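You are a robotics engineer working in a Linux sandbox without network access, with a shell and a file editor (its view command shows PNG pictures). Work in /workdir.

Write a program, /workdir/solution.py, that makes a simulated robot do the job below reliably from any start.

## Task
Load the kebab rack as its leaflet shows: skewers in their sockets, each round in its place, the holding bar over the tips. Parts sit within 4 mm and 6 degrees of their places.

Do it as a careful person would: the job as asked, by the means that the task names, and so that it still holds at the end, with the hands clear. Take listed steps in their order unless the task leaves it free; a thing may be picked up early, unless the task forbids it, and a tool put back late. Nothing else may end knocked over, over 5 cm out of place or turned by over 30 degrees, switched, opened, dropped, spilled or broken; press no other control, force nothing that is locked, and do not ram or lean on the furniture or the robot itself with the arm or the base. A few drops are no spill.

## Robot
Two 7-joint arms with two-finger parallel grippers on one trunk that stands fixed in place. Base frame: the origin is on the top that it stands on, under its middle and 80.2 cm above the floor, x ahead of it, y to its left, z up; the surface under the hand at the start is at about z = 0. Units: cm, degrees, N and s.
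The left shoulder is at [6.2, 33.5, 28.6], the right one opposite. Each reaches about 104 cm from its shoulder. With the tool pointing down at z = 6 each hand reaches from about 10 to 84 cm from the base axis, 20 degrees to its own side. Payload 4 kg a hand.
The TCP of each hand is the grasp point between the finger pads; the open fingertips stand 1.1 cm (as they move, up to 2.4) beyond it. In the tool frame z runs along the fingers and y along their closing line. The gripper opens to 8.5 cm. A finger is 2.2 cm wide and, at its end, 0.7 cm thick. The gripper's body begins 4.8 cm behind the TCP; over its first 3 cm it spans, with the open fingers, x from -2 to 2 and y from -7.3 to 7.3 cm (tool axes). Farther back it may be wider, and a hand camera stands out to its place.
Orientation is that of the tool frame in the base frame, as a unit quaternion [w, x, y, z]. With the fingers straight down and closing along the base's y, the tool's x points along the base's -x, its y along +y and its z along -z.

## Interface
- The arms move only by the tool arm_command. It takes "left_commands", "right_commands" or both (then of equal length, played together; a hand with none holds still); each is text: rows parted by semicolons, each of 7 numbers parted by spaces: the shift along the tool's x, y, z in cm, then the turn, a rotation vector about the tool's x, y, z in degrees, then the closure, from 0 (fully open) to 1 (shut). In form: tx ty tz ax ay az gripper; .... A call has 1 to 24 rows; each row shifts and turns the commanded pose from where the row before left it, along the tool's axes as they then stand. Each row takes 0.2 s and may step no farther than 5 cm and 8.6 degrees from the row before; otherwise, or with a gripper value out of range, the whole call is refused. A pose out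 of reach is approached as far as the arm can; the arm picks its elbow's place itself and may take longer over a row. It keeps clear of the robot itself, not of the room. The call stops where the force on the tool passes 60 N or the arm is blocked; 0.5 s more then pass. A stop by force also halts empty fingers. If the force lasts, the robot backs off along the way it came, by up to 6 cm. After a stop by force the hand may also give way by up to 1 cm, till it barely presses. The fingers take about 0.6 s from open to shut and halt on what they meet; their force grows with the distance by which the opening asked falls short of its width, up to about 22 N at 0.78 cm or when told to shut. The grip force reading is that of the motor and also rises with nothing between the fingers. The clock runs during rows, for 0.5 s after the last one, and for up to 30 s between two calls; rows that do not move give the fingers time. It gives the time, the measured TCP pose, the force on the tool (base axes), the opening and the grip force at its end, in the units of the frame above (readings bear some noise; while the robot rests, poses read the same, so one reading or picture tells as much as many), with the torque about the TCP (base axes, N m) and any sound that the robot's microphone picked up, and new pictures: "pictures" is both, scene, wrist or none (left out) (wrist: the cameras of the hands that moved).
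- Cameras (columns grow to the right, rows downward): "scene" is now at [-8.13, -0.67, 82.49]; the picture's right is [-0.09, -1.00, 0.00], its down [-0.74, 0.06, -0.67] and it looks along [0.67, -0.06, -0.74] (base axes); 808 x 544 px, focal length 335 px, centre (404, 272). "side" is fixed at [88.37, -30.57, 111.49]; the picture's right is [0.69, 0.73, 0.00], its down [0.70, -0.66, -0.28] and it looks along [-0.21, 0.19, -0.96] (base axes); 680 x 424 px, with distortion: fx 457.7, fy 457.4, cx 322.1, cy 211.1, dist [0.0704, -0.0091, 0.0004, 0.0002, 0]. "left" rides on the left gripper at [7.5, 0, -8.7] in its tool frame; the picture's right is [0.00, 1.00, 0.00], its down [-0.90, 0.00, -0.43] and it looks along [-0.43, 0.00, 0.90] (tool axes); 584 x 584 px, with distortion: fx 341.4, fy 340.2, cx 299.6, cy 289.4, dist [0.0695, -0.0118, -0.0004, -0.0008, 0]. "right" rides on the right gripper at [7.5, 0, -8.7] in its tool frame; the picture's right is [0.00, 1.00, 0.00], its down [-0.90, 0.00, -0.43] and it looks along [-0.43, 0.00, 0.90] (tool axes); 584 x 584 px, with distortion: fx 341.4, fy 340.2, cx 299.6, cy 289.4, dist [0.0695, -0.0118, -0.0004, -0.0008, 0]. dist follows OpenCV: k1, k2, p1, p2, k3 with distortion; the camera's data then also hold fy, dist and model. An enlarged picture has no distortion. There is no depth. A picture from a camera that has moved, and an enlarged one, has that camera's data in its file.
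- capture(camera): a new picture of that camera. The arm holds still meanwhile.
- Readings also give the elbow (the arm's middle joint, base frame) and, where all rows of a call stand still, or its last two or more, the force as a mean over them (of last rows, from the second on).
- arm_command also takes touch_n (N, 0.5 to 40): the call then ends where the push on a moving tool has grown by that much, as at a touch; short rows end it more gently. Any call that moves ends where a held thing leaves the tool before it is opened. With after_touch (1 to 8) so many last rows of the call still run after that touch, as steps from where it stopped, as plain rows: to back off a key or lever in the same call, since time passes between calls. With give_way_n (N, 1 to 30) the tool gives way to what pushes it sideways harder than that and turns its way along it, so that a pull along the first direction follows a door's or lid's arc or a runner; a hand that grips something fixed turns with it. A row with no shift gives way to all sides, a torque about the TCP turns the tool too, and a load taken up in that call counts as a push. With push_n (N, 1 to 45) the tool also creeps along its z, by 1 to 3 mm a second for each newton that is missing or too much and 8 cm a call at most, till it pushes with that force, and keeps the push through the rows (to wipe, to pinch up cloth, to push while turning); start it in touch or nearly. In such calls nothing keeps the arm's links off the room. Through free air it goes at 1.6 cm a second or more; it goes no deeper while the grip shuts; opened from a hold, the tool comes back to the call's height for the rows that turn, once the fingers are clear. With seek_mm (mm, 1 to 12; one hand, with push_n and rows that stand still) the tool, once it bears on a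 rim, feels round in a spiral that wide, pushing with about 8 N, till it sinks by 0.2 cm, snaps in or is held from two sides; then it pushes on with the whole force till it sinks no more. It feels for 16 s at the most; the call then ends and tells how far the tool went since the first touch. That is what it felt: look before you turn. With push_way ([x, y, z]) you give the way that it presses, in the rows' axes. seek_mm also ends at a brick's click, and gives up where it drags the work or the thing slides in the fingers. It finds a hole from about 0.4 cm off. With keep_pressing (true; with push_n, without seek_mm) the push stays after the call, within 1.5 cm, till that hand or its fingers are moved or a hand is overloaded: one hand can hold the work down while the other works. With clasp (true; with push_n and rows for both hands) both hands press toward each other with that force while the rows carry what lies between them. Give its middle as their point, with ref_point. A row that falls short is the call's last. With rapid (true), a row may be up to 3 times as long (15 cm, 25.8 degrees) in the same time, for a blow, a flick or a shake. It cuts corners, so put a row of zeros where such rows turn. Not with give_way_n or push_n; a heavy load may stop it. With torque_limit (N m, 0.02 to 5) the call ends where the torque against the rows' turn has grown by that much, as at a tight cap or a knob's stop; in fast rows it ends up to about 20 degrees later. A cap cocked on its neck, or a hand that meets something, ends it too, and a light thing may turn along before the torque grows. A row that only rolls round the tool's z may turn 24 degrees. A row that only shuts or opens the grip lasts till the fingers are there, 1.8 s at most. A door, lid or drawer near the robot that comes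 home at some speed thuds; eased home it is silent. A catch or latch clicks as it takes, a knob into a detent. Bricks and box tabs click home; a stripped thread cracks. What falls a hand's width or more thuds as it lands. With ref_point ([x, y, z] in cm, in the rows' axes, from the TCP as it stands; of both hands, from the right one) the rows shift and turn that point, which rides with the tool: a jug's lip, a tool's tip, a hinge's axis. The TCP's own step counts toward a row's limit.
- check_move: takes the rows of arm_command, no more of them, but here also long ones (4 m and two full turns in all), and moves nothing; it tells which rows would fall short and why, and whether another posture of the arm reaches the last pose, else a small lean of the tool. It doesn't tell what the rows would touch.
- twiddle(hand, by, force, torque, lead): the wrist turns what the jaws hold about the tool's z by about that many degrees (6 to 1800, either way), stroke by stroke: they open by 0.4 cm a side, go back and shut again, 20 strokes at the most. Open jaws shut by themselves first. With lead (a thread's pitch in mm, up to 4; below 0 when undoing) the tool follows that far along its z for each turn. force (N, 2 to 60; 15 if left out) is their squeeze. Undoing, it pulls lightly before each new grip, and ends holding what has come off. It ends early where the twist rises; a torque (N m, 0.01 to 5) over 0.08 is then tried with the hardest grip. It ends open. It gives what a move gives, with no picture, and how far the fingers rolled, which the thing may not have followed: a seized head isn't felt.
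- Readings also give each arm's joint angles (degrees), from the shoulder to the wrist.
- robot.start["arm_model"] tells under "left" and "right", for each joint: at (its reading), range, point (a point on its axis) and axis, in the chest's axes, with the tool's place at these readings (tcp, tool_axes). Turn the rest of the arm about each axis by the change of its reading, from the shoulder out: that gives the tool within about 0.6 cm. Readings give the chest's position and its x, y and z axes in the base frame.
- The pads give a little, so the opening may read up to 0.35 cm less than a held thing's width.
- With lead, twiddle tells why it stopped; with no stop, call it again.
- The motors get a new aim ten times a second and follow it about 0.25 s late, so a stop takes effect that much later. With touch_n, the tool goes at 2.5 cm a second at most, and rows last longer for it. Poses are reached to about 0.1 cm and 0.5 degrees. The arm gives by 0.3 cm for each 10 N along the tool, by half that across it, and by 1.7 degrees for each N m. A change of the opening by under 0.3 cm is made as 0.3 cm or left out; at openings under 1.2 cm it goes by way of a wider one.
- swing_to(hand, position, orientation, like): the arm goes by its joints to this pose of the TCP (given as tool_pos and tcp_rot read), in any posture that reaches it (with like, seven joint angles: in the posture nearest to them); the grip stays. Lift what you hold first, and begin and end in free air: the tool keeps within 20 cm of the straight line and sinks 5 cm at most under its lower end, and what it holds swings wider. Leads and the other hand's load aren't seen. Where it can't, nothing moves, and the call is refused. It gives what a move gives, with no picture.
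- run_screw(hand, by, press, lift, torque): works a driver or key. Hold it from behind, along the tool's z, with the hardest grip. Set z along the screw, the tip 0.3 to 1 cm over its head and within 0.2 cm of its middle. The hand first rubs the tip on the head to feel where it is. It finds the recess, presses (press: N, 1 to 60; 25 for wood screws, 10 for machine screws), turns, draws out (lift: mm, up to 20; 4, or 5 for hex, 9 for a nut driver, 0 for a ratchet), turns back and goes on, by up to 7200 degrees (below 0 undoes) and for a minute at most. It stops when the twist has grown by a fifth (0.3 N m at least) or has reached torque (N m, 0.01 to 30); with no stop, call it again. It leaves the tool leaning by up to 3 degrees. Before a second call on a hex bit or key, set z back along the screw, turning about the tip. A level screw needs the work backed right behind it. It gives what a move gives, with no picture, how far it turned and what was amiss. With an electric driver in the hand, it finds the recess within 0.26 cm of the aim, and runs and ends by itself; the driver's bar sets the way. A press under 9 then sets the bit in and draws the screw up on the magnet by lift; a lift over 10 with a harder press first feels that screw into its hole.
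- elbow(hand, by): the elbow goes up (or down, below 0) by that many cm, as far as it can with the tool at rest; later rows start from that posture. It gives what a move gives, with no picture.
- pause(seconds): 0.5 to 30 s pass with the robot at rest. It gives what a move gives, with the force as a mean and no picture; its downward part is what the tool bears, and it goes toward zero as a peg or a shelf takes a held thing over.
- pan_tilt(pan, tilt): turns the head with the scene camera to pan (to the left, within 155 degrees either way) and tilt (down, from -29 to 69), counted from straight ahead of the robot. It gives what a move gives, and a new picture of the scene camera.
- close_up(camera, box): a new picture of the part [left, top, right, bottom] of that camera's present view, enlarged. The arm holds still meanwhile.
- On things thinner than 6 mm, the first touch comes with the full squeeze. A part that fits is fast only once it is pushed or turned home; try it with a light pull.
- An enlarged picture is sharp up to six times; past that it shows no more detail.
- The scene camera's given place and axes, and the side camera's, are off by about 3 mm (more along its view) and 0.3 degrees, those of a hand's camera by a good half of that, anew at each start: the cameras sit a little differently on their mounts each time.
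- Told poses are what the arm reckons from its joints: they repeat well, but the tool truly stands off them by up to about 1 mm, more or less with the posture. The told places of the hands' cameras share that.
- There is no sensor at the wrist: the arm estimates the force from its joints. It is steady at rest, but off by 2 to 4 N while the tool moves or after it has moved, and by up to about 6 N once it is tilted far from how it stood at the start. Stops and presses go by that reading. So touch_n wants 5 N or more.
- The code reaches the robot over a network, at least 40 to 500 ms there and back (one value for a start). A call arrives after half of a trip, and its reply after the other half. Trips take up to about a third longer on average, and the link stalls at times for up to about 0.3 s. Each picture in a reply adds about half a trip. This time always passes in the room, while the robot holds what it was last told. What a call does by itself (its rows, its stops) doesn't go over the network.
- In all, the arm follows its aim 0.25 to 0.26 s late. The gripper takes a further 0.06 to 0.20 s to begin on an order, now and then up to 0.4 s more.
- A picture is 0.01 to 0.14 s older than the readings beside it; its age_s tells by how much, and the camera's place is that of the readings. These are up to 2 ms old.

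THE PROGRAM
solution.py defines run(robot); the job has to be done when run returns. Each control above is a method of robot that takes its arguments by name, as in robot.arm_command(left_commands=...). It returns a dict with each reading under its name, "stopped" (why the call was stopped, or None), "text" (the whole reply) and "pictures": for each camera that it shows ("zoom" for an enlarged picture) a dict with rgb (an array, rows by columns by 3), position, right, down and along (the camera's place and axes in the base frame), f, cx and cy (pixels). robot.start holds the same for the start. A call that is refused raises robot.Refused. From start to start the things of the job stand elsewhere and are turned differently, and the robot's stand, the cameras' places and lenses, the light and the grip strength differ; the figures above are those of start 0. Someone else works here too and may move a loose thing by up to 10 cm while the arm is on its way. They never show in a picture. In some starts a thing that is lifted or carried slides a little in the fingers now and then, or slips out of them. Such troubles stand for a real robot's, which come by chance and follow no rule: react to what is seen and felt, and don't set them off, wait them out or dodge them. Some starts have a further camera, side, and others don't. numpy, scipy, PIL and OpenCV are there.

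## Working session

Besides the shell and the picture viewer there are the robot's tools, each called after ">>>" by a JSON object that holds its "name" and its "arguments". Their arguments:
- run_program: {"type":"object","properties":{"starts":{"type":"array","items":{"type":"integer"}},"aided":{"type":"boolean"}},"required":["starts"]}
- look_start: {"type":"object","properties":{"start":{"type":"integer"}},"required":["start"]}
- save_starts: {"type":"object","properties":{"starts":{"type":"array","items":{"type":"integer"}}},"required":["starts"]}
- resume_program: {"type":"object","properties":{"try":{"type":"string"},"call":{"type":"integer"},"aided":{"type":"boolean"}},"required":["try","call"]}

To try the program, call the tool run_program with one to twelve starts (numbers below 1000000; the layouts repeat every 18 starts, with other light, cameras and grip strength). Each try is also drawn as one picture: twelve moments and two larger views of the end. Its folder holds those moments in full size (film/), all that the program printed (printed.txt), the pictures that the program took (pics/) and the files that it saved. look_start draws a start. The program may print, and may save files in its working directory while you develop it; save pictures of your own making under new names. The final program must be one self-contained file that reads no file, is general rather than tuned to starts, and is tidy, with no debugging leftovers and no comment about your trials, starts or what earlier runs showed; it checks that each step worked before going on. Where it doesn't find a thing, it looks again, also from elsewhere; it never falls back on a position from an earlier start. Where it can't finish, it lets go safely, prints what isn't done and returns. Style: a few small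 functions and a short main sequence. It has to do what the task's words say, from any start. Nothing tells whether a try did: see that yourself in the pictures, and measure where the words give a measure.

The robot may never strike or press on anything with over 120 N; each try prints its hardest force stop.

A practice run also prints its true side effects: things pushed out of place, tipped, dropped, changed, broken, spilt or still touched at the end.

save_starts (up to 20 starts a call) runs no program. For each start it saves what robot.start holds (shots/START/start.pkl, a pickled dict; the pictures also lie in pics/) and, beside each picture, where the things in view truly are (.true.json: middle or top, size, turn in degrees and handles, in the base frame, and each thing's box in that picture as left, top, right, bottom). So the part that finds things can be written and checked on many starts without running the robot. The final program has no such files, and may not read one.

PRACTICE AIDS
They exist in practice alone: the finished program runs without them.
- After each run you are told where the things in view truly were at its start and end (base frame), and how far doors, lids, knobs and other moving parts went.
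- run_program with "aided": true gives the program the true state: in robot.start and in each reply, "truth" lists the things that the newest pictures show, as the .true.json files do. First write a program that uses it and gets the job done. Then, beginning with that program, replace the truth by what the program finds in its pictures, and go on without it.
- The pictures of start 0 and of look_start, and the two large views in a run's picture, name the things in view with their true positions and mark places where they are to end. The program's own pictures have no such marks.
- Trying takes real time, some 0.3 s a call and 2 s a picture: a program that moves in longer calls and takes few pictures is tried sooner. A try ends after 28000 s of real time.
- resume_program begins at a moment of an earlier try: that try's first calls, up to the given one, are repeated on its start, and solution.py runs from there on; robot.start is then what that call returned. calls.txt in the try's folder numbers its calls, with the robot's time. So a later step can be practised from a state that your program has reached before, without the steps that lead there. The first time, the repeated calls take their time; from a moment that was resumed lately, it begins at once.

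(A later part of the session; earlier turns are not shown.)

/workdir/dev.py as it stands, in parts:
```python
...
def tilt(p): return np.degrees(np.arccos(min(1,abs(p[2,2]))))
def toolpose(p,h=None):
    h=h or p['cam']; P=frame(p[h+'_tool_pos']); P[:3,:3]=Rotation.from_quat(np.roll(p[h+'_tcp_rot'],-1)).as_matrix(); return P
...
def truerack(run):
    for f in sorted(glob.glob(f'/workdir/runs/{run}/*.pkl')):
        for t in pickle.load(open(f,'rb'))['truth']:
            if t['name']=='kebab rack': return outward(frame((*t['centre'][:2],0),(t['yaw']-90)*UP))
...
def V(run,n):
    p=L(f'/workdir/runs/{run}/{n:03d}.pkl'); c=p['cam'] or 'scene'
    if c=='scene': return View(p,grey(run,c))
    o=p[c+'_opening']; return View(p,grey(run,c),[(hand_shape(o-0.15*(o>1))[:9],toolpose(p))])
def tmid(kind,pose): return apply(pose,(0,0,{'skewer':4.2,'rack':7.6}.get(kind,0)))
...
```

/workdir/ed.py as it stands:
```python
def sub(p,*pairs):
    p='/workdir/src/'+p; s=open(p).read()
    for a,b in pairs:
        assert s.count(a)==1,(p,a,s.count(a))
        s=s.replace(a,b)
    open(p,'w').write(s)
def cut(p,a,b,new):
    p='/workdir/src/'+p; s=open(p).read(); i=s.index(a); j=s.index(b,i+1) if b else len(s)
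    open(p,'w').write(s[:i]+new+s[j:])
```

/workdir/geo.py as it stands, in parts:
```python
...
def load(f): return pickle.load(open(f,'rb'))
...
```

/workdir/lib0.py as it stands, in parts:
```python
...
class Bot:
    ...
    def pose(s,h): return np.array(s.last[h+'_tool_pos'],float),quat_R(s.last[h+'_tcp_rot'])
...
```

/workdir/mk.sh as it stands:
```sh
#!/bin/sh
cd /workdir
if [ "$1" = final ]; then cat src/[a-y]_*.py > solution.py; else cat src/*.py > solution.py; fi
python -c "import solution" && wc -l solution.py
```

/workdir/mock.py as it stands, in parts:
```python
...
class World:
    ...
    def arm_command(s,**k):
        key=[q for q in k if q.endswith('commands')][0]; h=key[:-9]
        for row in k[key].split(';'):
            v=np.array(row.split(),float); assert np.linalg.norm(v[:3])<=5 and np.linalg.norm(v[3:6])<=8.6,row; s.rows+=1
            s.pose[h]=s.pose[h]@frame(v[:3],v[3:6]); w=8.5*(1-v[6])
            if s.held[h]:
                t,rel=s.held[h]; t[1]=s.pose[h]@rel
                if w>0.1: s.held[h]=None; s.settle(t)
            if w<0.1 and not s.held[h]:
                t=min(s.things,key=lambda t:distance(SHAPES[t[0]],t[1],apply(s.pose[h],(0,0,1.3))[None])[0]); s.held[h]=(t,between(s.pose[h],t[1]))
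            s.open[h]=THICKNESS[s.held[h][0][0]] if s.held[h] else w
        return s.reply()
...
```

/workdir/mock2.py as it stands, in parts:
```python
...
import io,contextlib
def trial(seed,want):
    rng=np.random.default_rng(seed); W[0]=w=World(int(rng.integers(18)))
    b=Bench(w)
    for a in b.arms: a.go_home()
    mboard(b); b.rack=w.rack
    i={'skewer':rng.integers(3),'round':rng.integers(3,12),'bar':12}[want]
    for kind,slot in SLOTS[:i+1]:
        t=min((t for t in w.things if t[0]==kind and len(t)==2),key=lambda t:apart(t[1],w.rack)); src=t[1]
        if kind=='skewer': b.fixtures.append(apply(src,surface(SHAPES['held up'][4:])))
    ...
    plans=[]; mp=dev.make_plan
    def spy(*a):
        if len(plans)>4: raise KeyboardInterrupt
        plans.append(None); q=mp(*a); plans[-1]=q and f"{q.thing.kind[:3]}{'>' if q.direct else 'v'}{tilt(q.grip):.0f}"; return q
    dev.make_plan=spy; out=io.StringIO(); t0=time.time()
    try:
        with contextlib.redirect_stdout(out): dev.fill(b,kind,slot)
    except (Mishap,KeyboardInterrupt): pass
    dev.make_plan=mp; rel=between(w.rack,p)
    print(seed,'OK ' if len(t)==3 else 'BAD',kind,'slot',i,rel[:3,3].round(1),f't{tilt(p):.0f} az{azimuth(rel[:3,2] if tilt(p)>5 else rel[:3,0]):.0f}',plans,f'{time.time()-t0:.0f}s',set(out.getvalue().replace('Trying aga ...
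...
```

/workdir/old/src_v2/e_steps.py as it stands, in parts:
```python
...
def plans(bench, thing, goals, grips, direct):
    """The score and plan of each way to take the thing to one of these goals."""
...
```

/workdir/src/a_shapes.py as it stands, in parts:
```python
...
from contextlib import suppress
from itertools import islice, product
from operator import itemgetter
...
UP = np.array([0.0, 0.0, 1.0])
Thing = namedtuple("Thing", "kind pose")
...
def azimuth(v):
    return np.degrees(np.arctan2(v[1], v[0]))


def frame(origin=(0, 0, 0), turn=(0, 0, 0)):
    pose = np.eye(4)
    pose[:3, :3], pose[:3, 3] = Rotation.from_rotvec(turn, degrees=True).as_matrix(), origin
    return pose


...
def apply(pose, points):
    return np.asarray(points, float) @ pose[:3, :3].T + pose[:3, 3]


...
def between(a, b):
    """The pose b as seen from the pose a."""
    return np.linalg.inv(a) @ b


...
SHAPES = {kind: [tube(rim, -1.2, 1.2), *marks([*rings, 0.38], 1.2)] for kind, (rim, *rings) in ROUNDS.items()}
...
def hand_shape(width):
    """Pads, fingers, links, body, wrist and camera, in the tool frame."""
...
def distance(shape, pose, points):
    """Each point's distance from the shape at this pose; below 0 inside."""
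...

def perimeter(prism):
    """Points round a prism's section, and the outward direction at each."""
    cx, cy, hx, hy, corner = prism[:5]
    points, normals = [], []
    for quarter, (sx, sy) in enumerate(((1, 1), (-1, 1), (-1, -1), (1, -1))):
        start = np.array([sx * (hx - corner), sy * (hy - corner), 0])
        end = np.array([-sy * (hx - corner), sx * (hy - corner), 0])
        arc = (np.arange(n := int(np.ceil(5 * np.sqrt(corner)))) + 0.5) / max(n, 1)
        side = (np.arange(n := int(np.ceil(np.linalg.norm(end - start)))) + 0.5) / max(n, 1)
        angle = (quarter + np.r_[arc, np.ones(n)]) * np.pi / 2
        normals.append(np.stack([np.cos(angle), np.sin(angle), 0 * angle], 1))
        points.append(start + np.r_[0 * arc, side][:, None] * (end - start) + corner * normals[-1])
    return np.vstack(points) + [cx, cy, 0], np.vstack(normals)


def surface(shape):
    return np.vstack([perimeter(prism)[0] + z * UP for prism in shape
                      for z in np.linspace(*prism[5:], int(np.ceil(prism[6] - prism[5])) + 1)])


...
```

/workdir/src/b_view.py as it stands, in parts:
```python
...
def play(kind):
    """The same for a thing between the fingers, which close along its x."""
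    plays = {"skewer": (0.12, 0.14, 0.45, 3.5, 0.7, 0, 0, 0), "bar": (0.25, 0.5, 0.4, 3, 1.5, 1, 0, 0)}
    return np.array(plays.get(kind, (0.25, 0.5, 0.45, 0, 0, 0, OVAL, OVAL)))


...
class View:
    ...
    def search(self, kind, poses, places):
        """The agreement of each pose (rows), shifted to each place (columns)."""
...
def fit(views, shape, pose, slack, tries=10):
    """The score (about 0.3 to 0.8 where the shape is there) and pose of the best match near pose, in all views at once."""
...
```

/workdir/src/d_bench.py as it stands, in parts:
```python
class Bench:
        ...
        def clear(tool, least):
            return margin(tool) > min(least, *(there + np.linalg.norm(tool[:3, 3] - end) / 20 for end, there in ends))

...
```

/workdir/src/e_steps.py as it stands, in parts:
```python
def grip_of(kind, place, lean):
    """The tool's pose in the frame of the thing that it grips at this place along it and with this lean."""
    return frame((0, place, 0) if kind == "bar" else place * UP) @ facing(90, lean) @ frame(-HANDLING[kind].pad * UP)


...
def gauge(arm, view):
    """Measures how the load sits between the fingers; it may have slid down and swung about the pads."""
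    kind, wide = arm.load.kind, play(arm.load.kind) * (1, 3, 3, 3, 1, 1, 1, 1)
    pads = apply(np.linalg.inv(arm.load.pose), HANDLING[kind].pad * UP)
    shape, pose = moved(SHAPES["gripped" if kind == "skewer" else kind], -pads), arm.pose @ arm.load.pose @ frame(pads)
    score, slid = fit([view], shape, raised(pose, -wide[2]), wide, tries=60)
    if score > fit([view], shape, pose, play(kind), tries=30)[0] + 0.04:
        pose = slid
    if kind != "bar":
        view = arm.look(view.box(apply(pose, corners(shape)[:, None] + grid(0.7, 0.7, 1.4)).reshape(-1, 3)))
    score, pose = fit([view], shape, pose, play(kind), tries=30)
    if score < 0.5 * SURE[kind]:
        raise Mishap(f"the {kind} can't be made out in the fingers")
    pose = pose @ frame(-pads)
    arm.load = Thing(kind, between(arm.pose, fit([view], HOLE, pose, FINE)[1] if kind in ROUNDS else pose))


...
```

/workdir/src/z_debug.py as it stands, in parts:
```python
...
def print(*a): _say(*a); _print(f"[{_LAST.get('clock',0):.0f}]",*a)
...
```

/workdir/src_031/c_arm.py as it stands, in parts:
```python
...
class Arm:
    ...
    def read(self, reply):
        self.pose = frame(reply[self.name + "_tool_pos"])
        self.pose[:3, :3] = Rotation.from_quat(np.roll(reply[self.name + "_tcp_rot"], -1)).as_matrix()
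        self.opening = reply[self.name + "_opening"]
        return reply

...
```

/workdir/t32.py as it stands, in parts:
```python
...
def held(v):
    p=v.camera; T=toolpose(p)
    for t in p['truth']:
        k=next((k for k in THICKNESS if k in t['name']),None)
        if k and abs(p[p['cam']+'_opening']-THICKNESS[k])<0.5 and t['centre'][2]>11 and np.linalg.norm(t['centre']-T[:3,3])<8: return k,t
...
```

```bash
cd /workdir && cat > t41.py <<'E'
"""the new gauge on saved pictures"""
from t32 import *
import sys,dev
C=[]
for run in sorted(glob.glob('runs/031_*')+glob.glob('runs/024_*')):
    run=run[5:]; last=None; lean=None
    for l in open(f'runs/{run}/log.txt'):
        m=re.search(r'PLAN \d+s (\w+).* lean (\d+)',l)
        if m: kind,lean=m[1],int(m[2])
        m=re.search(r'fit #(\d+) (skewer|hole|bar)',l)
        if m and int(m[1])!=last and lean is not None:
            last=int(m[1]); p=pickle.load(open(f'runs/{run}/{last:03d}.pkl','rb'))
            if run[:3]=='024' and not(kind=='skewer' and lean>30): continue
            if m[2]=='bar' and p[p['cam']+'_opening']<3: C.append((run,last,last,lean))
            elif m[2]!='bar' and p['f']>400: C.append((run,last-1,last,lean))
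class A: pass
of=dev.fit; log=[]
def spy(*a,**k): o=of(*a,**k); log.append(o[0]); return o
dev.fit=spy
for run,n,n2,lean in C[int(sys.argv[1])::2]:
    v=V(run,n); T=toolpose(v.camera); h=held(v)
    if not h: continue
    k,t=h; L_=np.degrees(np.arcsin(T[2,0])); place={'skewer':7.4,'bar':0}.get(k,0.7)
    if k=='skewer' and lean>30: place=min((3,5,7),key=lambda q:np.linalg.norm(tmid('skewer',T@np.linalg.inv(grip_of('skewer',q,L_)))-t['centre']))
    a=A(); a.pose=T; a.load=Thing(k,np.linalg.inv(grip_of(k,place,L_))); a.look=lambda box:V(run,n2); log.clear(); t0=time.time()
    try: dev.gauge(a,v)
    except Mishap: print(run,n,'FAIL',log); continue
    p=T@a.load.pose; e=tmid(k,p)-t['centre']
    flag='WIDE' if log[0]>log[1]+0.04 else ''
    if flag or k in('bar',) or np.linalg.norm(e[:2])>0.35 or abs(tilt(p)-min(t['tilt'],180-t['tilt']))>2.5: print(run[9:],n,k[:3],f"L{L_:.0f} true t{t['tilt']} got t{tilt(p):.0f}",e.round(1),np.round(log,2),flag,f'{time.time()-t0:.1f}s',flush=True)
E
export OMP_NUM_THREADS=1; (python t41.py 0 > v/a.txt & python t41.py 1 > v/b.txt; wait); cat v/a.txt v/b.txt | sort | sed 's/  */ /g'
```

```text
127 21 ske L-55 true t3 got t4 [-0. 0.1 -0.2] [0.36 0.31 0.5 ] WIDE 1.3s
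127 32 ske L-55 true t1 got t1 [-0.2 -0.1 -0.1] [0.31 0.27 0.4 ] WIDE 1.3s
173 11 ske L10 true t0 got t1 [0.1 0. 0.6] [0.44 0.21 0.7 ] WIDE 1.5s
173 41 zuc L25 true t8 got t0 [0.2 0.2 0.3] [0.72 0.73 0.69 0.54] 1.3s
173 71 sau L25 true t9 got t0 [-0.2 -0.2 -0. ] [0.47 0.37 0.36 0.22] WIDE 1.4s
173 84 bar L0 true t0 got t0 [ 0. -0.1 0.5] [0.79 0.81 0.81] 1.2s
175 89 bar L0 true t0 got t0 [ 0. -0.1 0.1] [0.74 0.75 0.75] 1.3s
176 72 zuc L17 true t10 got t0 [-0.3 0. -0.1] [0.59 0.6 0.62 0.65] 1.5s
176 91 bar L-0 true t0 got t0 [0.1 0. 0. ] [0.77 0.77 0.77] 1.3s
180 11 ske L10 true t18 got t18 [ 0.1 -0.1 0.1] [0.64 0.07 0.83] WIDE 1.5s
181 23 ske L0 true t5 got t5 [-0.3 0.1 -0.1] [0.56 0.13 0.81] WIDE 1.1s
182 82 oni L25 true t9 got t0 [-0.4 -0.2 0. ] [0.56 0.59 0.59 0.41] 1.7s
182 89 bar L-0 true t0 got t0 [-0. 0.3 -0.3] [0.68 0.69 0.69] 1.1s
183 114 bar L0 true t0 got t0 [-0. 0.2 0.1] [0.74 0.76 0.76] 1.2s
183 23 ske L0 true t0 got t0 [-0.1 0.3 0.1] [0.64 0.67 0.81] 1.2s
183 52 zuc L25 true t10 got t0 [ 0.1 -0.6 -0.4] [0.64 0.67 0.59 0.48] 1.3s
183 67 sau L25 true t7 got t0 [-0.1 -0.4 -0.1] [0.36 0.45 0.51 0.52] 1.3s
183 90 zuc L17 true t8 got t0 [ 0.1 -0.6 -0.3] [0.6 0.61 0.56 0.59] 1.3s
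183 95 zuc L25 true t6 got t1 [-0.1 0.1 -0.1] [0.58 0.59 0.62 0.04] 1.3s
184 11 ske L0 true t0 got t3 [0.2 0.2 0.1] [0.42 0.43 0.43] 1.5s
184 17 ske L-0 true t16 got t16 [ 0.1 0.2 -0.1] [0.3 0.14 0.6 ] WIDE 1.4s
184 19 ske L-2 true t14 got t15 [ 0.1 0.3 -0.3] [0.22 0.13 0.63] WIDE 1.4s
184 21 ske L0 true t17 got t17 [ 0.1 0.2 -0.2] [0.32 0.1 0.56] WIDE 1.5s
185 11 ske L-0 true t12 got t22 [ 0.1 1. -0.1] [0.25 0.19 0.29] WIDE 1.4s
186 128 bar L-0 true t0 got t0 [-0. 0. 0.2] [0.75 0.77 0.77] 1.3s
186 69 cor L25 true t7 got t1 [ 0.1 0. -0.3] [0.38 0.38 0.42 0.24] 1.6s
186 87 sau L25 true t8 got t0 [-0.2 -0.1 0.2] [0.39 0.34 0.26 0.11] WIDE 1.3s
187 109 bar L0 true t0 got t0 [-0.1 0. 0.1] [0.73 0.74 0.74] 1.3s
187 35 oni L25 true t1 got t0 [ 0.3 -0.3 0.2] [0.51 0.52 0.58 0.57] 1.6s
187 44 oni L25 true t0 got t0 [ 0.3 -0.2 0.2] [0.55 0.57 0.62 0.49] 1.7s
187 50 zuc L25 true t13 got t0 [ 0.2 -0.5 -0.2] [0.59 0.54 0.52 0.48] WIDE 1.3s
187 61 sau L17 true t2 got t0 [-0.2 -0. 0.4] [0.39 0.32 0.31 0.22] WIDE 1.3s
187 67 cor L25 true t0 got t0 [ 0.3 -0.3 0.1] [0.43 0.44 0.36 0.44] 1.6s
187 88 zuc L25 true t0 got t1 [ 0.3 -0.4 0. ] [0.56 0.57 0.57 0.62] 1.3s
187 94 sau L25 true t0 got t0 [ 0.2 -0.3 0.1] [0.37 0.41 0.41 0.49] 1.3s
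188 35 ske L-46 true t1 got t1 [-0.3 0.7 0.4] [0.31 0.26 0.38] WIDE 1.2s
188 37 ske L-47 true t6 got t7 [-0.5 1.1 0.4] [0.33 0.32 0.25] 1.2s
188 39 ske L-53 true t4 got t8 [-0.5 1.3 0.2] [0.27 0.21 0.23] WIDE 1.2s
188 44 ske L-45 true t0 got t2 [-0.3 0.8 0.3] [0.26 0.23 0.29] 1.2s
35 18 ske L-55 true t8 got t8 [ 0.2 0. -0. ] [0.4 0.31 0.48] WIDE 1.3s
```

```bash
cd /workdir && python - <<'E'
from ed import *
sub('e_steps.py',('''    if score > fit([view], shape, pose, play(kind), tries=30)[0] + 0.04:''','''    if score > 1.3 * fit([view], shape, pose, play(kind), tries=30)[0]:'''))
s=open('mock.py').read()
s=s.replace("s.pose[h]=s.pose[h]@frame(v[:3],v[3:6]); w=8.5*(1-v[6])","old=s.pose[h]; s.pose[h]=s.pose[h]@frame(v[:3],v[3:6]); w=8.5*(1-v[6])")
s=s.replace("""            if w<0.1 and not s.held[h]:
""","""            if w<0.1 and not s.held[h] and s.open[h]<0.1:
                pts=apply(s.pose[h],surface(hand_shape(0)[:2]))
                for t in s.things:
                    if len(t)==2 and distance(SHAPES[t[0]],t[1],pts).min()<0: t[1]=frame((s.pose[h]-old)[:3,3]*(1-UP))@t[1]; s.pushed=True
            elif w<0.1 and not s.held[h] and min(distance(SHAPES[t[0]],t[1],apply(s.pose[h],(0,0,1.3))[None])[0] for t in s.things)<1:
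""")
open('mock.py','w').write(s)
s=open('mock2.py').read()
s=s.replace("{tilt(q.grip):.0f}\"; return q","{tilt(q.grip):.0f}{'t' if not q.direct and q.drop>0.05 else ''}\"; return q")
open('mock2.py','w').write(s)
E
export OMP_NUM_THREADS=1; (timeout 560 python mock2.py round 'range(60)' > v/a.txt 2>&1 & timeout 560 python mock2.py skewer 'range(30)' > v/b.txt 2>&1; wait); grep -v "\['...>[0-9]*'\]" v/a.txt | cut -c1-200; echo; cut -c1-200 v/b.txt; wc -l v/a.txt
```

```text
0 OK  corn slot 7 [ 10.1 -31.8   3.2] t90 az173 ['corv45t', 'cor>25'] 31s 
1 OK  zucchini slot 9 [-13.4 -21.1   3. ] t90 az57 ['zucv90t', 'zuc>25'] 21s 
4 BAD sausage slot 10 [ 1.6 -4.6  2.6] t0 az-45 [None, None, None, None, None] 55s {'the sausage is out of reach.'}
6 OK  corn slot 7 [  8.1 -12.    4.4] t90 az-46 ['corv90t', 'cor>25'] 24s 
7 BAD zucchini slot 9 [ -2.4 -10.9   2.6] t0 az0 [None, None, None, None, None] 29s {'the zucchini is out of reach.'}
10 BAD zucchini slot 5 [-4.1  4.8  4.2] t90 az51 [None, None, None, None, None] 68s {'the zucchini is out of reach.'}
12 OK  onion slot 11 [  4.5 -15.4   4.3] t90 az-49 ['oniv65t', 'oni>25'] 21s 
13 BAD sausage slot 10 [ 2.5 -1.   2.6] t0 az0 [None, None, None, None, None] 80s {'the sausage is out of reach.'}
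14 OK  sausage slot 8 [-5.3  0.   3.9] t90 az168 ['sauv65t', 'sau>25'] 27s 
15 OK  zucchini slot 9 [ -9.7 -17.5   3. ] t90 az34 ['zucv65t', 'zuc>25'] 24s 
16 OK  sausage slot 10 [ -2.3 -22.4   2.7] t90 az-143 ['sauv90t', 'sau>25'] 27s 
17 OK  corn slot 3 [ 5.5 -7.5  4.4] t90 az165 ['corv90t', 'cor>25'] 42s 
18 OK  onion slot 4 [  8.3 -12.2   4.3] t90 az-130 ['oniv90t', 'oni>25'] 38s 

0 OK  skewer slot 1 [ 4.5 14.1  3.1] t83 az-45 ['ske>55', 'skev70t', 'ske>55'] 141s 
1 OK  skewer slot 1 [ 2.3 23.3  2.4] t83 az-152 ['skev65', 'ske>45'] 146s 
2 OK  skewer slot 0 [ 7.6 14.   2.4] t83 az-36 ['skev65', 'ske>55'] 147s 
19 v/a.txt
```

```bash
cd /workdir && python - <<'E'
from dev import *
import re
for d in sorted(glob.glob('runs/031_*')+glob.glob('runs/025_*')):
    run=d[5:]; rack=truerack(run); L_=open(d+'/log.txt').read().split('\n'); out=[]; pend=None
    for l in L_:
        if 'Trying again' in l: pend=(pend or '')+'|'+l.split('again: ')[1][4:34]
        m=re.search(r'PLAN \d+s (\w+) \[([^\]]*)\] (.*)',l)
        if m and pend:
            p=apply(np.linalg.inv(rack),np.array(m[2].split(),float)); out.append(f"{pend} -> {p.round(0)} {'NONE' if 'NONE' in m[3] else 'PD' if 'PUT' in m[3] else ''}"); pend=None
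    print(run[4:],*out[:8],sep='\n    ') if out else None
E
cat > prof.py <<'E'
import cProfile,pstats,sys
sys.argv=['x',sys.argv[1],sys.argv[2]]
cProfile.run(open('mock2.py').read(),'v/prof'); pstats.Stats('v/prof').sort_stats('cumtime').print_stats(28)
E
OMP_NUM_THREADS=1 python prof.py skewer '[1]' | cut -c1-130 | tail -34
```

```text
start164
    |rack is not where it was.|bar has left the fingers. -> [-12.  34.   2.] 
start166
    |corn has left the fingers. -> [ 13. -24.   2.] 
    |corn has moved. -> [ 11. -15.   2.] 
    |onion has left the fingers. -> [-10. -27.   3.] 
start167
    |hand did not get there. -> [  8. -45.   2.] 
start175
    |sausage has moved. -> [ -9. -20.   3.] 
start176
    |zucchini did not come up. -> [ 15. -11.   2.] 
start182
    |corn does not sit in its place -> [12. -4.  2.] 
start183
    |rack is not where it was. -> [14.  1.  2.] 
    |rack is not where it was. -> [14.  1.  2.] 
    |sausage does not sit in its pl -> [14. -4.  2.] 
    |zucchini does not sit in its p -> [14. -4.  2.] 
start186
    |onion is not where it was. -> [11.  6.  2.] 
    |onion does not sit in its plac -> [ 10. -28.   2.] 
    |onion is not where it was. -> [-11. -20.   2.] 
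    |onion is not where it was. -> [-11. -20.   2.] 
start187
    |rack is not where it was. -> [ 14. -19.   2.] 
    |sausage has moved. -> [ -2. -32.   2.] 
    |rack is not where it was. -> [14. 11.  2.] 
    |sausage does not sit in its pl -> [-16. -23.   2.] 
start188
    |skewer has left the fingers. -> [-32. -11.   3.] NONE
    |skewer is not where it was. -> [-25.  -8.   2.] NONE
    |skewer is out of reach. -> [4. 5. 3.] PD
    |skewer does not sit in its pla -> [13.  6.  2.] 
    |sausage has left the fingers. -> [-10. -10.   3.] NONE
    |sausage has left the fingers. -> [ 9. -8.  3.] NONE
    |sausage is out of reach. -> [ 8. -5.  3.] NONE
    |sausage is out of reach. -> [ 8. -6.  3.] NONE
   Ordered by: cumulative time
   List reduced from 2406 to 28 due to restriction <28>

   ncalls  tottime  percall  cumtime  percall filename:lineno(function)
    385/1    0.034    0.000  280.143  280.143 {built-in method builtins.exec}
        1    0.000    0.000  280.141  280.141 <string>:1(<module>)
        1    0.001    0.001  279.539  279.539 <string>:4(trial)
        1    0.000    0.000  279.153  279.153 <string>:1143(fill)
        2    0.000    0.000  276.411  138.205 <string>:29(spy)
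        2    0.000    0.000  276.411  138.205 <string>:943(make_plan)
       93    0.026    0.000  267.731    2.879 <string>:916(best_plan)
        1    0.001    0.001  267.527  267.527 <string>:929(detour)
    33762    4.977    0.000  250.733    0.007 <string>:177(surface)
   653319   90.995    0.000  240.878    0.000 <string>:162(perimeter)
       42    0.001    0.000  223.764    5.328 <string>:925(direct_plan)
     2157    0.498    0.000  171.117    0.079 <string>:879(seats)
     1409    0.483    0.000  144.874    0.103 <string>:608(obstacles)
    15532    0.067    0.000  107.917    0.007 <string>:182(bottom)
5234526/3344950    1.371    0.000  103.679    0.000 {built-in method builtins.max}
     2860    0.267    0.000  102.616    0.036 <string>:866(grasps)
      242    0.010    0.000  102.475    0.423 <string>:907(holds)
     9763   12.930    0.001   16.715    0.002 <string>:153(distance)
 26135168    9.956    0.000    9.956    0.000 {built-in method numpy.array}
38467/29583    0.050    0.000    9.147    0.000 {built-in method builtins.min}
     5898    0.033    0.000    7.486    0.001 <string>:874(<genexpr>)
 32067006    7.436    0.000    7.436    0.000 {method 'append' of 'list' objects}
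```

```bash
cd /workdir && python - <<'E'
from ed import *
sub('a_shapes.py',('from itertools','from functools import cache\nfrom itertools'),('def perimeter(prism):','@cache\ndef perimeter(prism):'))
E
export OMP_NUM_THREADS=1; (timeout 570 python mock2.py round 'range(19,70)' > v/a.txt 2>&1 & timeout 570 python mock2.py skewer 'range(40)' > v/b.txt 2>&1; wait); grep -v "\['...>[0-9]*'\]" v/a.txt | cut -c1-200; echo; cut -c1-200 v/b.txt; wc -l v/a.txt
```

```text
19 OK  sausage slot 6 [-9.7 -1.7  2.7] t90 az104 ['sauv45t', 'sau>25'] 25s 
22 OK  sausage slot 8 [ -8.9 -12.6   2.7] t90 az166 ['sauv90t', 'sau>25'] 21s 
24 OK  zucchini slot 9 [ -5.5 -16.6   4.2] t90 az-59 ['oniv0', 'zucv45', 'zuc>25'] 23s 
25 OK  sausage slot 10 [-11.5 -24.    2.7] t90 az-167 ['sauv45t', 'sau>17'] 10s 
26 OK  corn slot 7 [ 14.2 -25.3   3.2] t90 az-29 ['corv65t', 'cor>25'] 14s 
29 BAD sausage slot 8 [ 2.5 -4.   2.6] t0 az0 [None, None, None, None, None] 40s {'the sausage is out of reach.'}
31 BAD corn slot 7 [-0.9 -3.6  2.6] t0 az0 [None, None, None, None, None] 51s {'the corn is out of reach.'}
32 OK  sausage slot 10 [  4.9 -24.3   2.7] t90 az152 ['sauv90t', 'sau>25'] 8s 
34 OK  onion slot 4 [  8.6 -15.3   3.1] t90 az-126 ['oniv90t', 'oni>25'] 15s 
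35 BAD sausage slot 10 [2.4 2.  2.6] t0 az0 [None, None, None, None, None] 44s {'the sausage is out of reach.'}
36 BAD sausage slot 6 [ 0.4 -4.2  2.6] t0 az0 [None, None, None, None, None] 34s {'the sausage is out of reach.'}
37 OK  sausage slot 8 [12.9 -8.7  2.7] t90 az-67 ['sauv45', 'sau>25'] 19s 
42 BAD sausage slot 8 [ 4.  -4.5  3.1] t90 az-167 ['sauv65t', None, None, None, None] 18s {'the sausage is out of reach.'}
45 OK  zucchini slot 9 [ -4.8 -17.6   3. ] t90 az100 ['zucv90t', 'zuc>25'] 17s 
46 OK  onion slot 4 [ -6.7 -23.2   3.1] t90 az-171 ['oniv90t', 'oni>25'] 23s 
48 BAD corn slot 7 [ 1.  -3.9  2.6] t0 az0 [None, None, None, None, None] 44s {'the corn is out of reach.'}
49 OK  sausage slot 10 [ -1.7 -18.4   2.7] t90 az-92 ['sauv45t', 'sau>25'] 10s 
52 BAD zucchini slot 5 [-2.4 -2.3  2.6] t0 az0 [None, None, None, None, None] 30s 
53 OK  zucchini slot 9 [ -7.  -27.2   3. ] t90 az114 ['zucv45', 'zuc>25'] 11s 
54 OK  zucchini slot 5 [-7.6 -4.   4.2] t90 az-14 ['zucv65t', 'zuc>25'] 26s 
55 OK  zucchini slot 9 [  5.2 -19.7   3. ] t90 az-109 ['zucv65t', 'zuc>25'] 7s 
56 OK  sausage slot 6 [ 4.6 -7.4  3.9] t90 az-67 [None, 'sau>32'] 9s 

0 OK  skewer slot 1 [ 4.5 14.1  3.1] t83 az-45 ['ske>55', 'skev70t', 'ske>55'] 31s 
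1 OK  skewer slot 1 [ 2.3 23.3  2.4] t83 az-152 ['skev65', 'ske>45'] 21s 
2 OK  skewer slot 0 [ 7.6 14.   2.4] t83 az-36 ['skev65', 'ske>55'] 22s 
3 OK  skewer slot 0 [ 3.5 23.1  2.4] t83 az96 ['skev65', 'ske>45'] 18s 
4 OK  skewer slot 2 [-1.9  2.7  3.1] t83 az154 ['ske>45'] 1s 
5 OK  skewer slot 2 [ 4.8 22.   2.4] t83 az57 ['skev90', 'ske>55'] 16s 
6 OK  skewer slot 1 [ 4.1 18.2  2.4] t83 az155 ['skev90', 'ske>55'] 25s 
7 OK  skewer slot 1 [-0.2  2.4  3.1] t83 az10 ['skev90', 'ske>55'] 24s 
8 OK  skewer slot 0 [3.9 2.4 3.1] t83 az68 ['ske>45'] 1s 
9 OK  skewer slot 2 [ 4.8 20.   3.1] t83 az-140 ['skev65', 'ske>45'] 16s 
10 OK  skewer slot 2 [ 1.3 10.   3.1] t83 az113 ['ske>55'] 1s 
11 OK  skewer slot 0 [1.3 1.7 3.1] t83 az-65 ['skev65', 'ske>55'] 17s 
12 OK  skewer slot 0 [ 8.  17.3  2.4] t83 az151 ['ske>45'] 1s 
13 OK  skewer slot 2 [ 1.6 15.5  3.1] t83 az131 ['ske>55'] 1s 
14 OK  skewer slot 2 [-6.6 13.1  3.1] t83 az-176 ['skev90', 'ske>55'] 19s 
15 OK  skewer slot 2 [ 1.9 23.9  2.4] t83 az169 ['ske>55'] 1s 
16 BAD skewer slot 1 [ 9.6 27.2  2.4] t83 az-135 ['skev90', None, 'skev90', None, 'skev90'] 70s 
17 OK  skewer slot 2 [5.2 4.4 3.1] t83 az84 ['skev90', 'ske>55'] 34s 
18 OK  skewer slot 1 [ 1.9 23.3  2.4] t83 az142 ['skev65', 'ske>55'] 32s 
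19 OK  skewer slot 1 [ 3.4 19.4  2.4] t83 az-169 ['ske>55'] 2s 
20 OK  skewer slot 0 [ 7.3 15.3  2.4] t83 az-54 ['skev90', 'ske>55'] 21s 
21 OK  skewer slot 2 [ 7.1 13.8  3.1] t83 az62 ['ske>55'] 1s 
22 OK  skewer slot 1 [ 8.3 26.3  2.4] t83 az172 ['ske>55'] 2s 
23 OK  skewer slot 2 [-0.7 29.2  2.4] t83 az-17 ['skev45', 'ske>55'] 18s 
24 OK  skewer slot 0 [ 2.7 17.8  2.4] t83 az58 ['skev70', 'skev90', 'ske>55'] 29s 
25 OK  skewer slot 0 [-1.2 11.9  2.8] t83 az-93 ['skev90', 'ske>55'] 15s 
26 BAD skewer slot 1 [11.4 26.4  2.4] t83 az138 [None, None, None, None, None] 33s 
27 OK  skewer slot 2 [ 3.1 30.7  2.4] t83 az-86 ['ske>55'] 2s 
28 OK  skewer slot 2 [-2.2 16.5  3.1] t83 az-26 ['barv0', None, 'skev65', 'ske>55'] 31s 
29 OK  skewer slot 0 [3.  4.7 3.1] t83 az52 ['ske>45'] 1s 
30 OK  skewer slot 0 [ 5.9 13.9  3.1] t83 az28 ['skev90', 'ske>55'] 25s 
39 v/a.txt
```

```bash
cd /workdir && python - <<'E'
s=open('mock2.py').read()
s=s.replace("        plans.append(None); q=mp(*a);","        if VERB: print('  thing',between(w.rack,a[1].pose)[:3,3],round(tilt(a[1].pose)),round(azimuth(between(w.rack,a[1].pose)[:3,2])),'true',between(w.rack,t[1])[:3,3],round(tilt(t[1])),file=sys.stderr)\n        plans.append(None); q=mp(*a);\n        if VERB and q: print('     goal',q.arm.name,q.goal[:3,3],round(tilt(q.goal)),round(azimuth(q.goal[:3,2])),round(q.comfort,2),file=sys.stderr)\n       ")
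s=s.replace("def trial(","VERB=len(sys.argv)>3\ndef trial(").replace("    dev.make_plan=mp; rel","    if VERB: print(w.rack[:3,3],azimuth(w.rack[:3,0]),out.getvalue())\n    dev.make_plan=mp; rel")
open('mock2.py','w').write(s)
E
export OMP_NUM_THREADS=1; (python mock2.py round '[42,52]' v > v/a.txt 2>&1 & python mock2.py skewer '[0,16,26]' v > v/b.txt 2>&1; wait); cat v/a.txt v/b.txt | cut -c1-200
```

```text
  thing [ 4.04 -4.51  3.14] 90 -167 true [ 4.04 -4.51  3.14] 90
     goal left [13.  -4.   2.2] 40 -90 0.05
  thing [ 4.04 -4.51  3.14] 90 -167 true [ 4.04 -4.51  3.14] 90
  thing [ 3.37 -1.59  3.14] 90 -167 true [ 3.37 -1.59  3.14] 90
  thing [ 3.37 -1.59  3.14] 90 -167 true [ 3.37 -1.59  3.14] 90
  thing [ 3.37 -1.59  3.14] 90 -167 true [ 3.37 -1.59  3.14] 90
[53.5 -2.   0. ] 0.0 Trying again: the sausage is out of reach.
Trying again: the sausage is out of reach.
Trying again: the sausage is out of reach.

42 BAD sausage slot 8 [ 4.  -4.5  3.1] t90 az-167 ['sauv65t', None, None, None, None] 23s {'the sausage is out of reach.'}
  thing [-2.4  -2.33  2.6 ] 0 0 true [-2.4  -2.33  2.6 ] 0
  thing [-2.4  -5.44  2.6 ] 0 0 true [-2.4  -5.44  2.6 ] 0
  thing [-2.4  -2.33  2.6 ] 0 0 true [-2.4  -2.33  2.6 ] 0
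  thing [-2.4  -5.44  2.6 ] 0 0 true [-2.4  -5.44  2.6 ] 0
  thing [-2.4  -2.33  2.6 ] 0 0 true [-2.4  -2.33  2.6 ] 0
[58.5 -7.   0. ] 0.0 
52 BAD zucchini slot 5 [-2.4 -2.3  2.6] t0 az0 [None, None, None, None, None] 30s 
  thing [ 4.54 14.13  3.1 ] 83 -45 true [ 4.54 14.13  3.1 ] 83
     goal right [0.  0.  4.2] 0 0 0.02
  thing [ 4.54 14.13  3.1 ] 83 -45 true [ 4.54 14.13  3.1 ] 83
     goal right [  3.  -29.    2.4] 57 180 0.07
  thing [  3.   -29.     2.43] 83 180 true [  3.  -29.    2.4] 83
     goal left [0.  0.  4.2] 0 0 0.42
[53.5 -2.   0. ] 0.0 
0 OK  skewer slot 1 [ 4.5 14.1  3.1] t83 az-45 ['ske>55', 'skev70t', 'ske>55'] 28s 
  thing [ 9.62 27.2   2.4 ] 83 -135 true [ 9.62 27.2   2.4 ] 83
     goal left [13.  16.   2.4] 83 -90 0.24
  thing [ 9.62 27.2   2.44] 83 -135 true [ 9.62 27.2   2.4 ] 83
  thing [10.8  28.12  2.43] 83 -135 true [10.8  28.12  2.4 ] 83
     goal left [13.  16.   2.4] 83 -90 0.06
  thing [10.8  28.12  2.44] 83 -135 true [10.8  28.12  2.4 ] 83
  thing [10.8  28.12  2.43] 83 -135 true [10.8  28.12  2.4 ] 83
     goal left [13.  16.   2.4] 83 -90 0.06
[53.5 -2.   0. ] 0.0 
16 BAD skewer slot 1 [ 9.6 27.2  2.4] t83 az-135 ['skev90', None, 'skev90', None, 'skev90'] 65s 
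  thing [11.4  26.37  2.4 ] 83 138 true [11.4  26.37  2.4 ] 83
  thing [11.4  26.37  2.43] 83 138 true [11.4  26.37  2.4 ] 83
  thing [11.4  26.37  2.43] 83 138 true [11.4  26.37  2.4 ] 83
  thing [11.4  26.37  2.43] 83 138 true [11.4  26.37  2.4 ] 83
  thing [11.4  26.37  2.43] 83 138 true [11.4  26.37  2.4 ] 83
[53.5 -2.   0. ] 0.0 
26 BAD skewer slot 1 [11.4 26.4  2.4] t83 az138 [None, None, None, None, None] 34s 
```

```bash
cd /workdir && ./mk.sh && OMP_NUM_THREADS=1 python mock.py 0 13
```

```text
1267 solution.py
The rack is loaded.
0 13 of 13 calls 202 rows 1401 40s
The rack is loaded.
13 13 of 13 calls 183 rows 1233 34s
```

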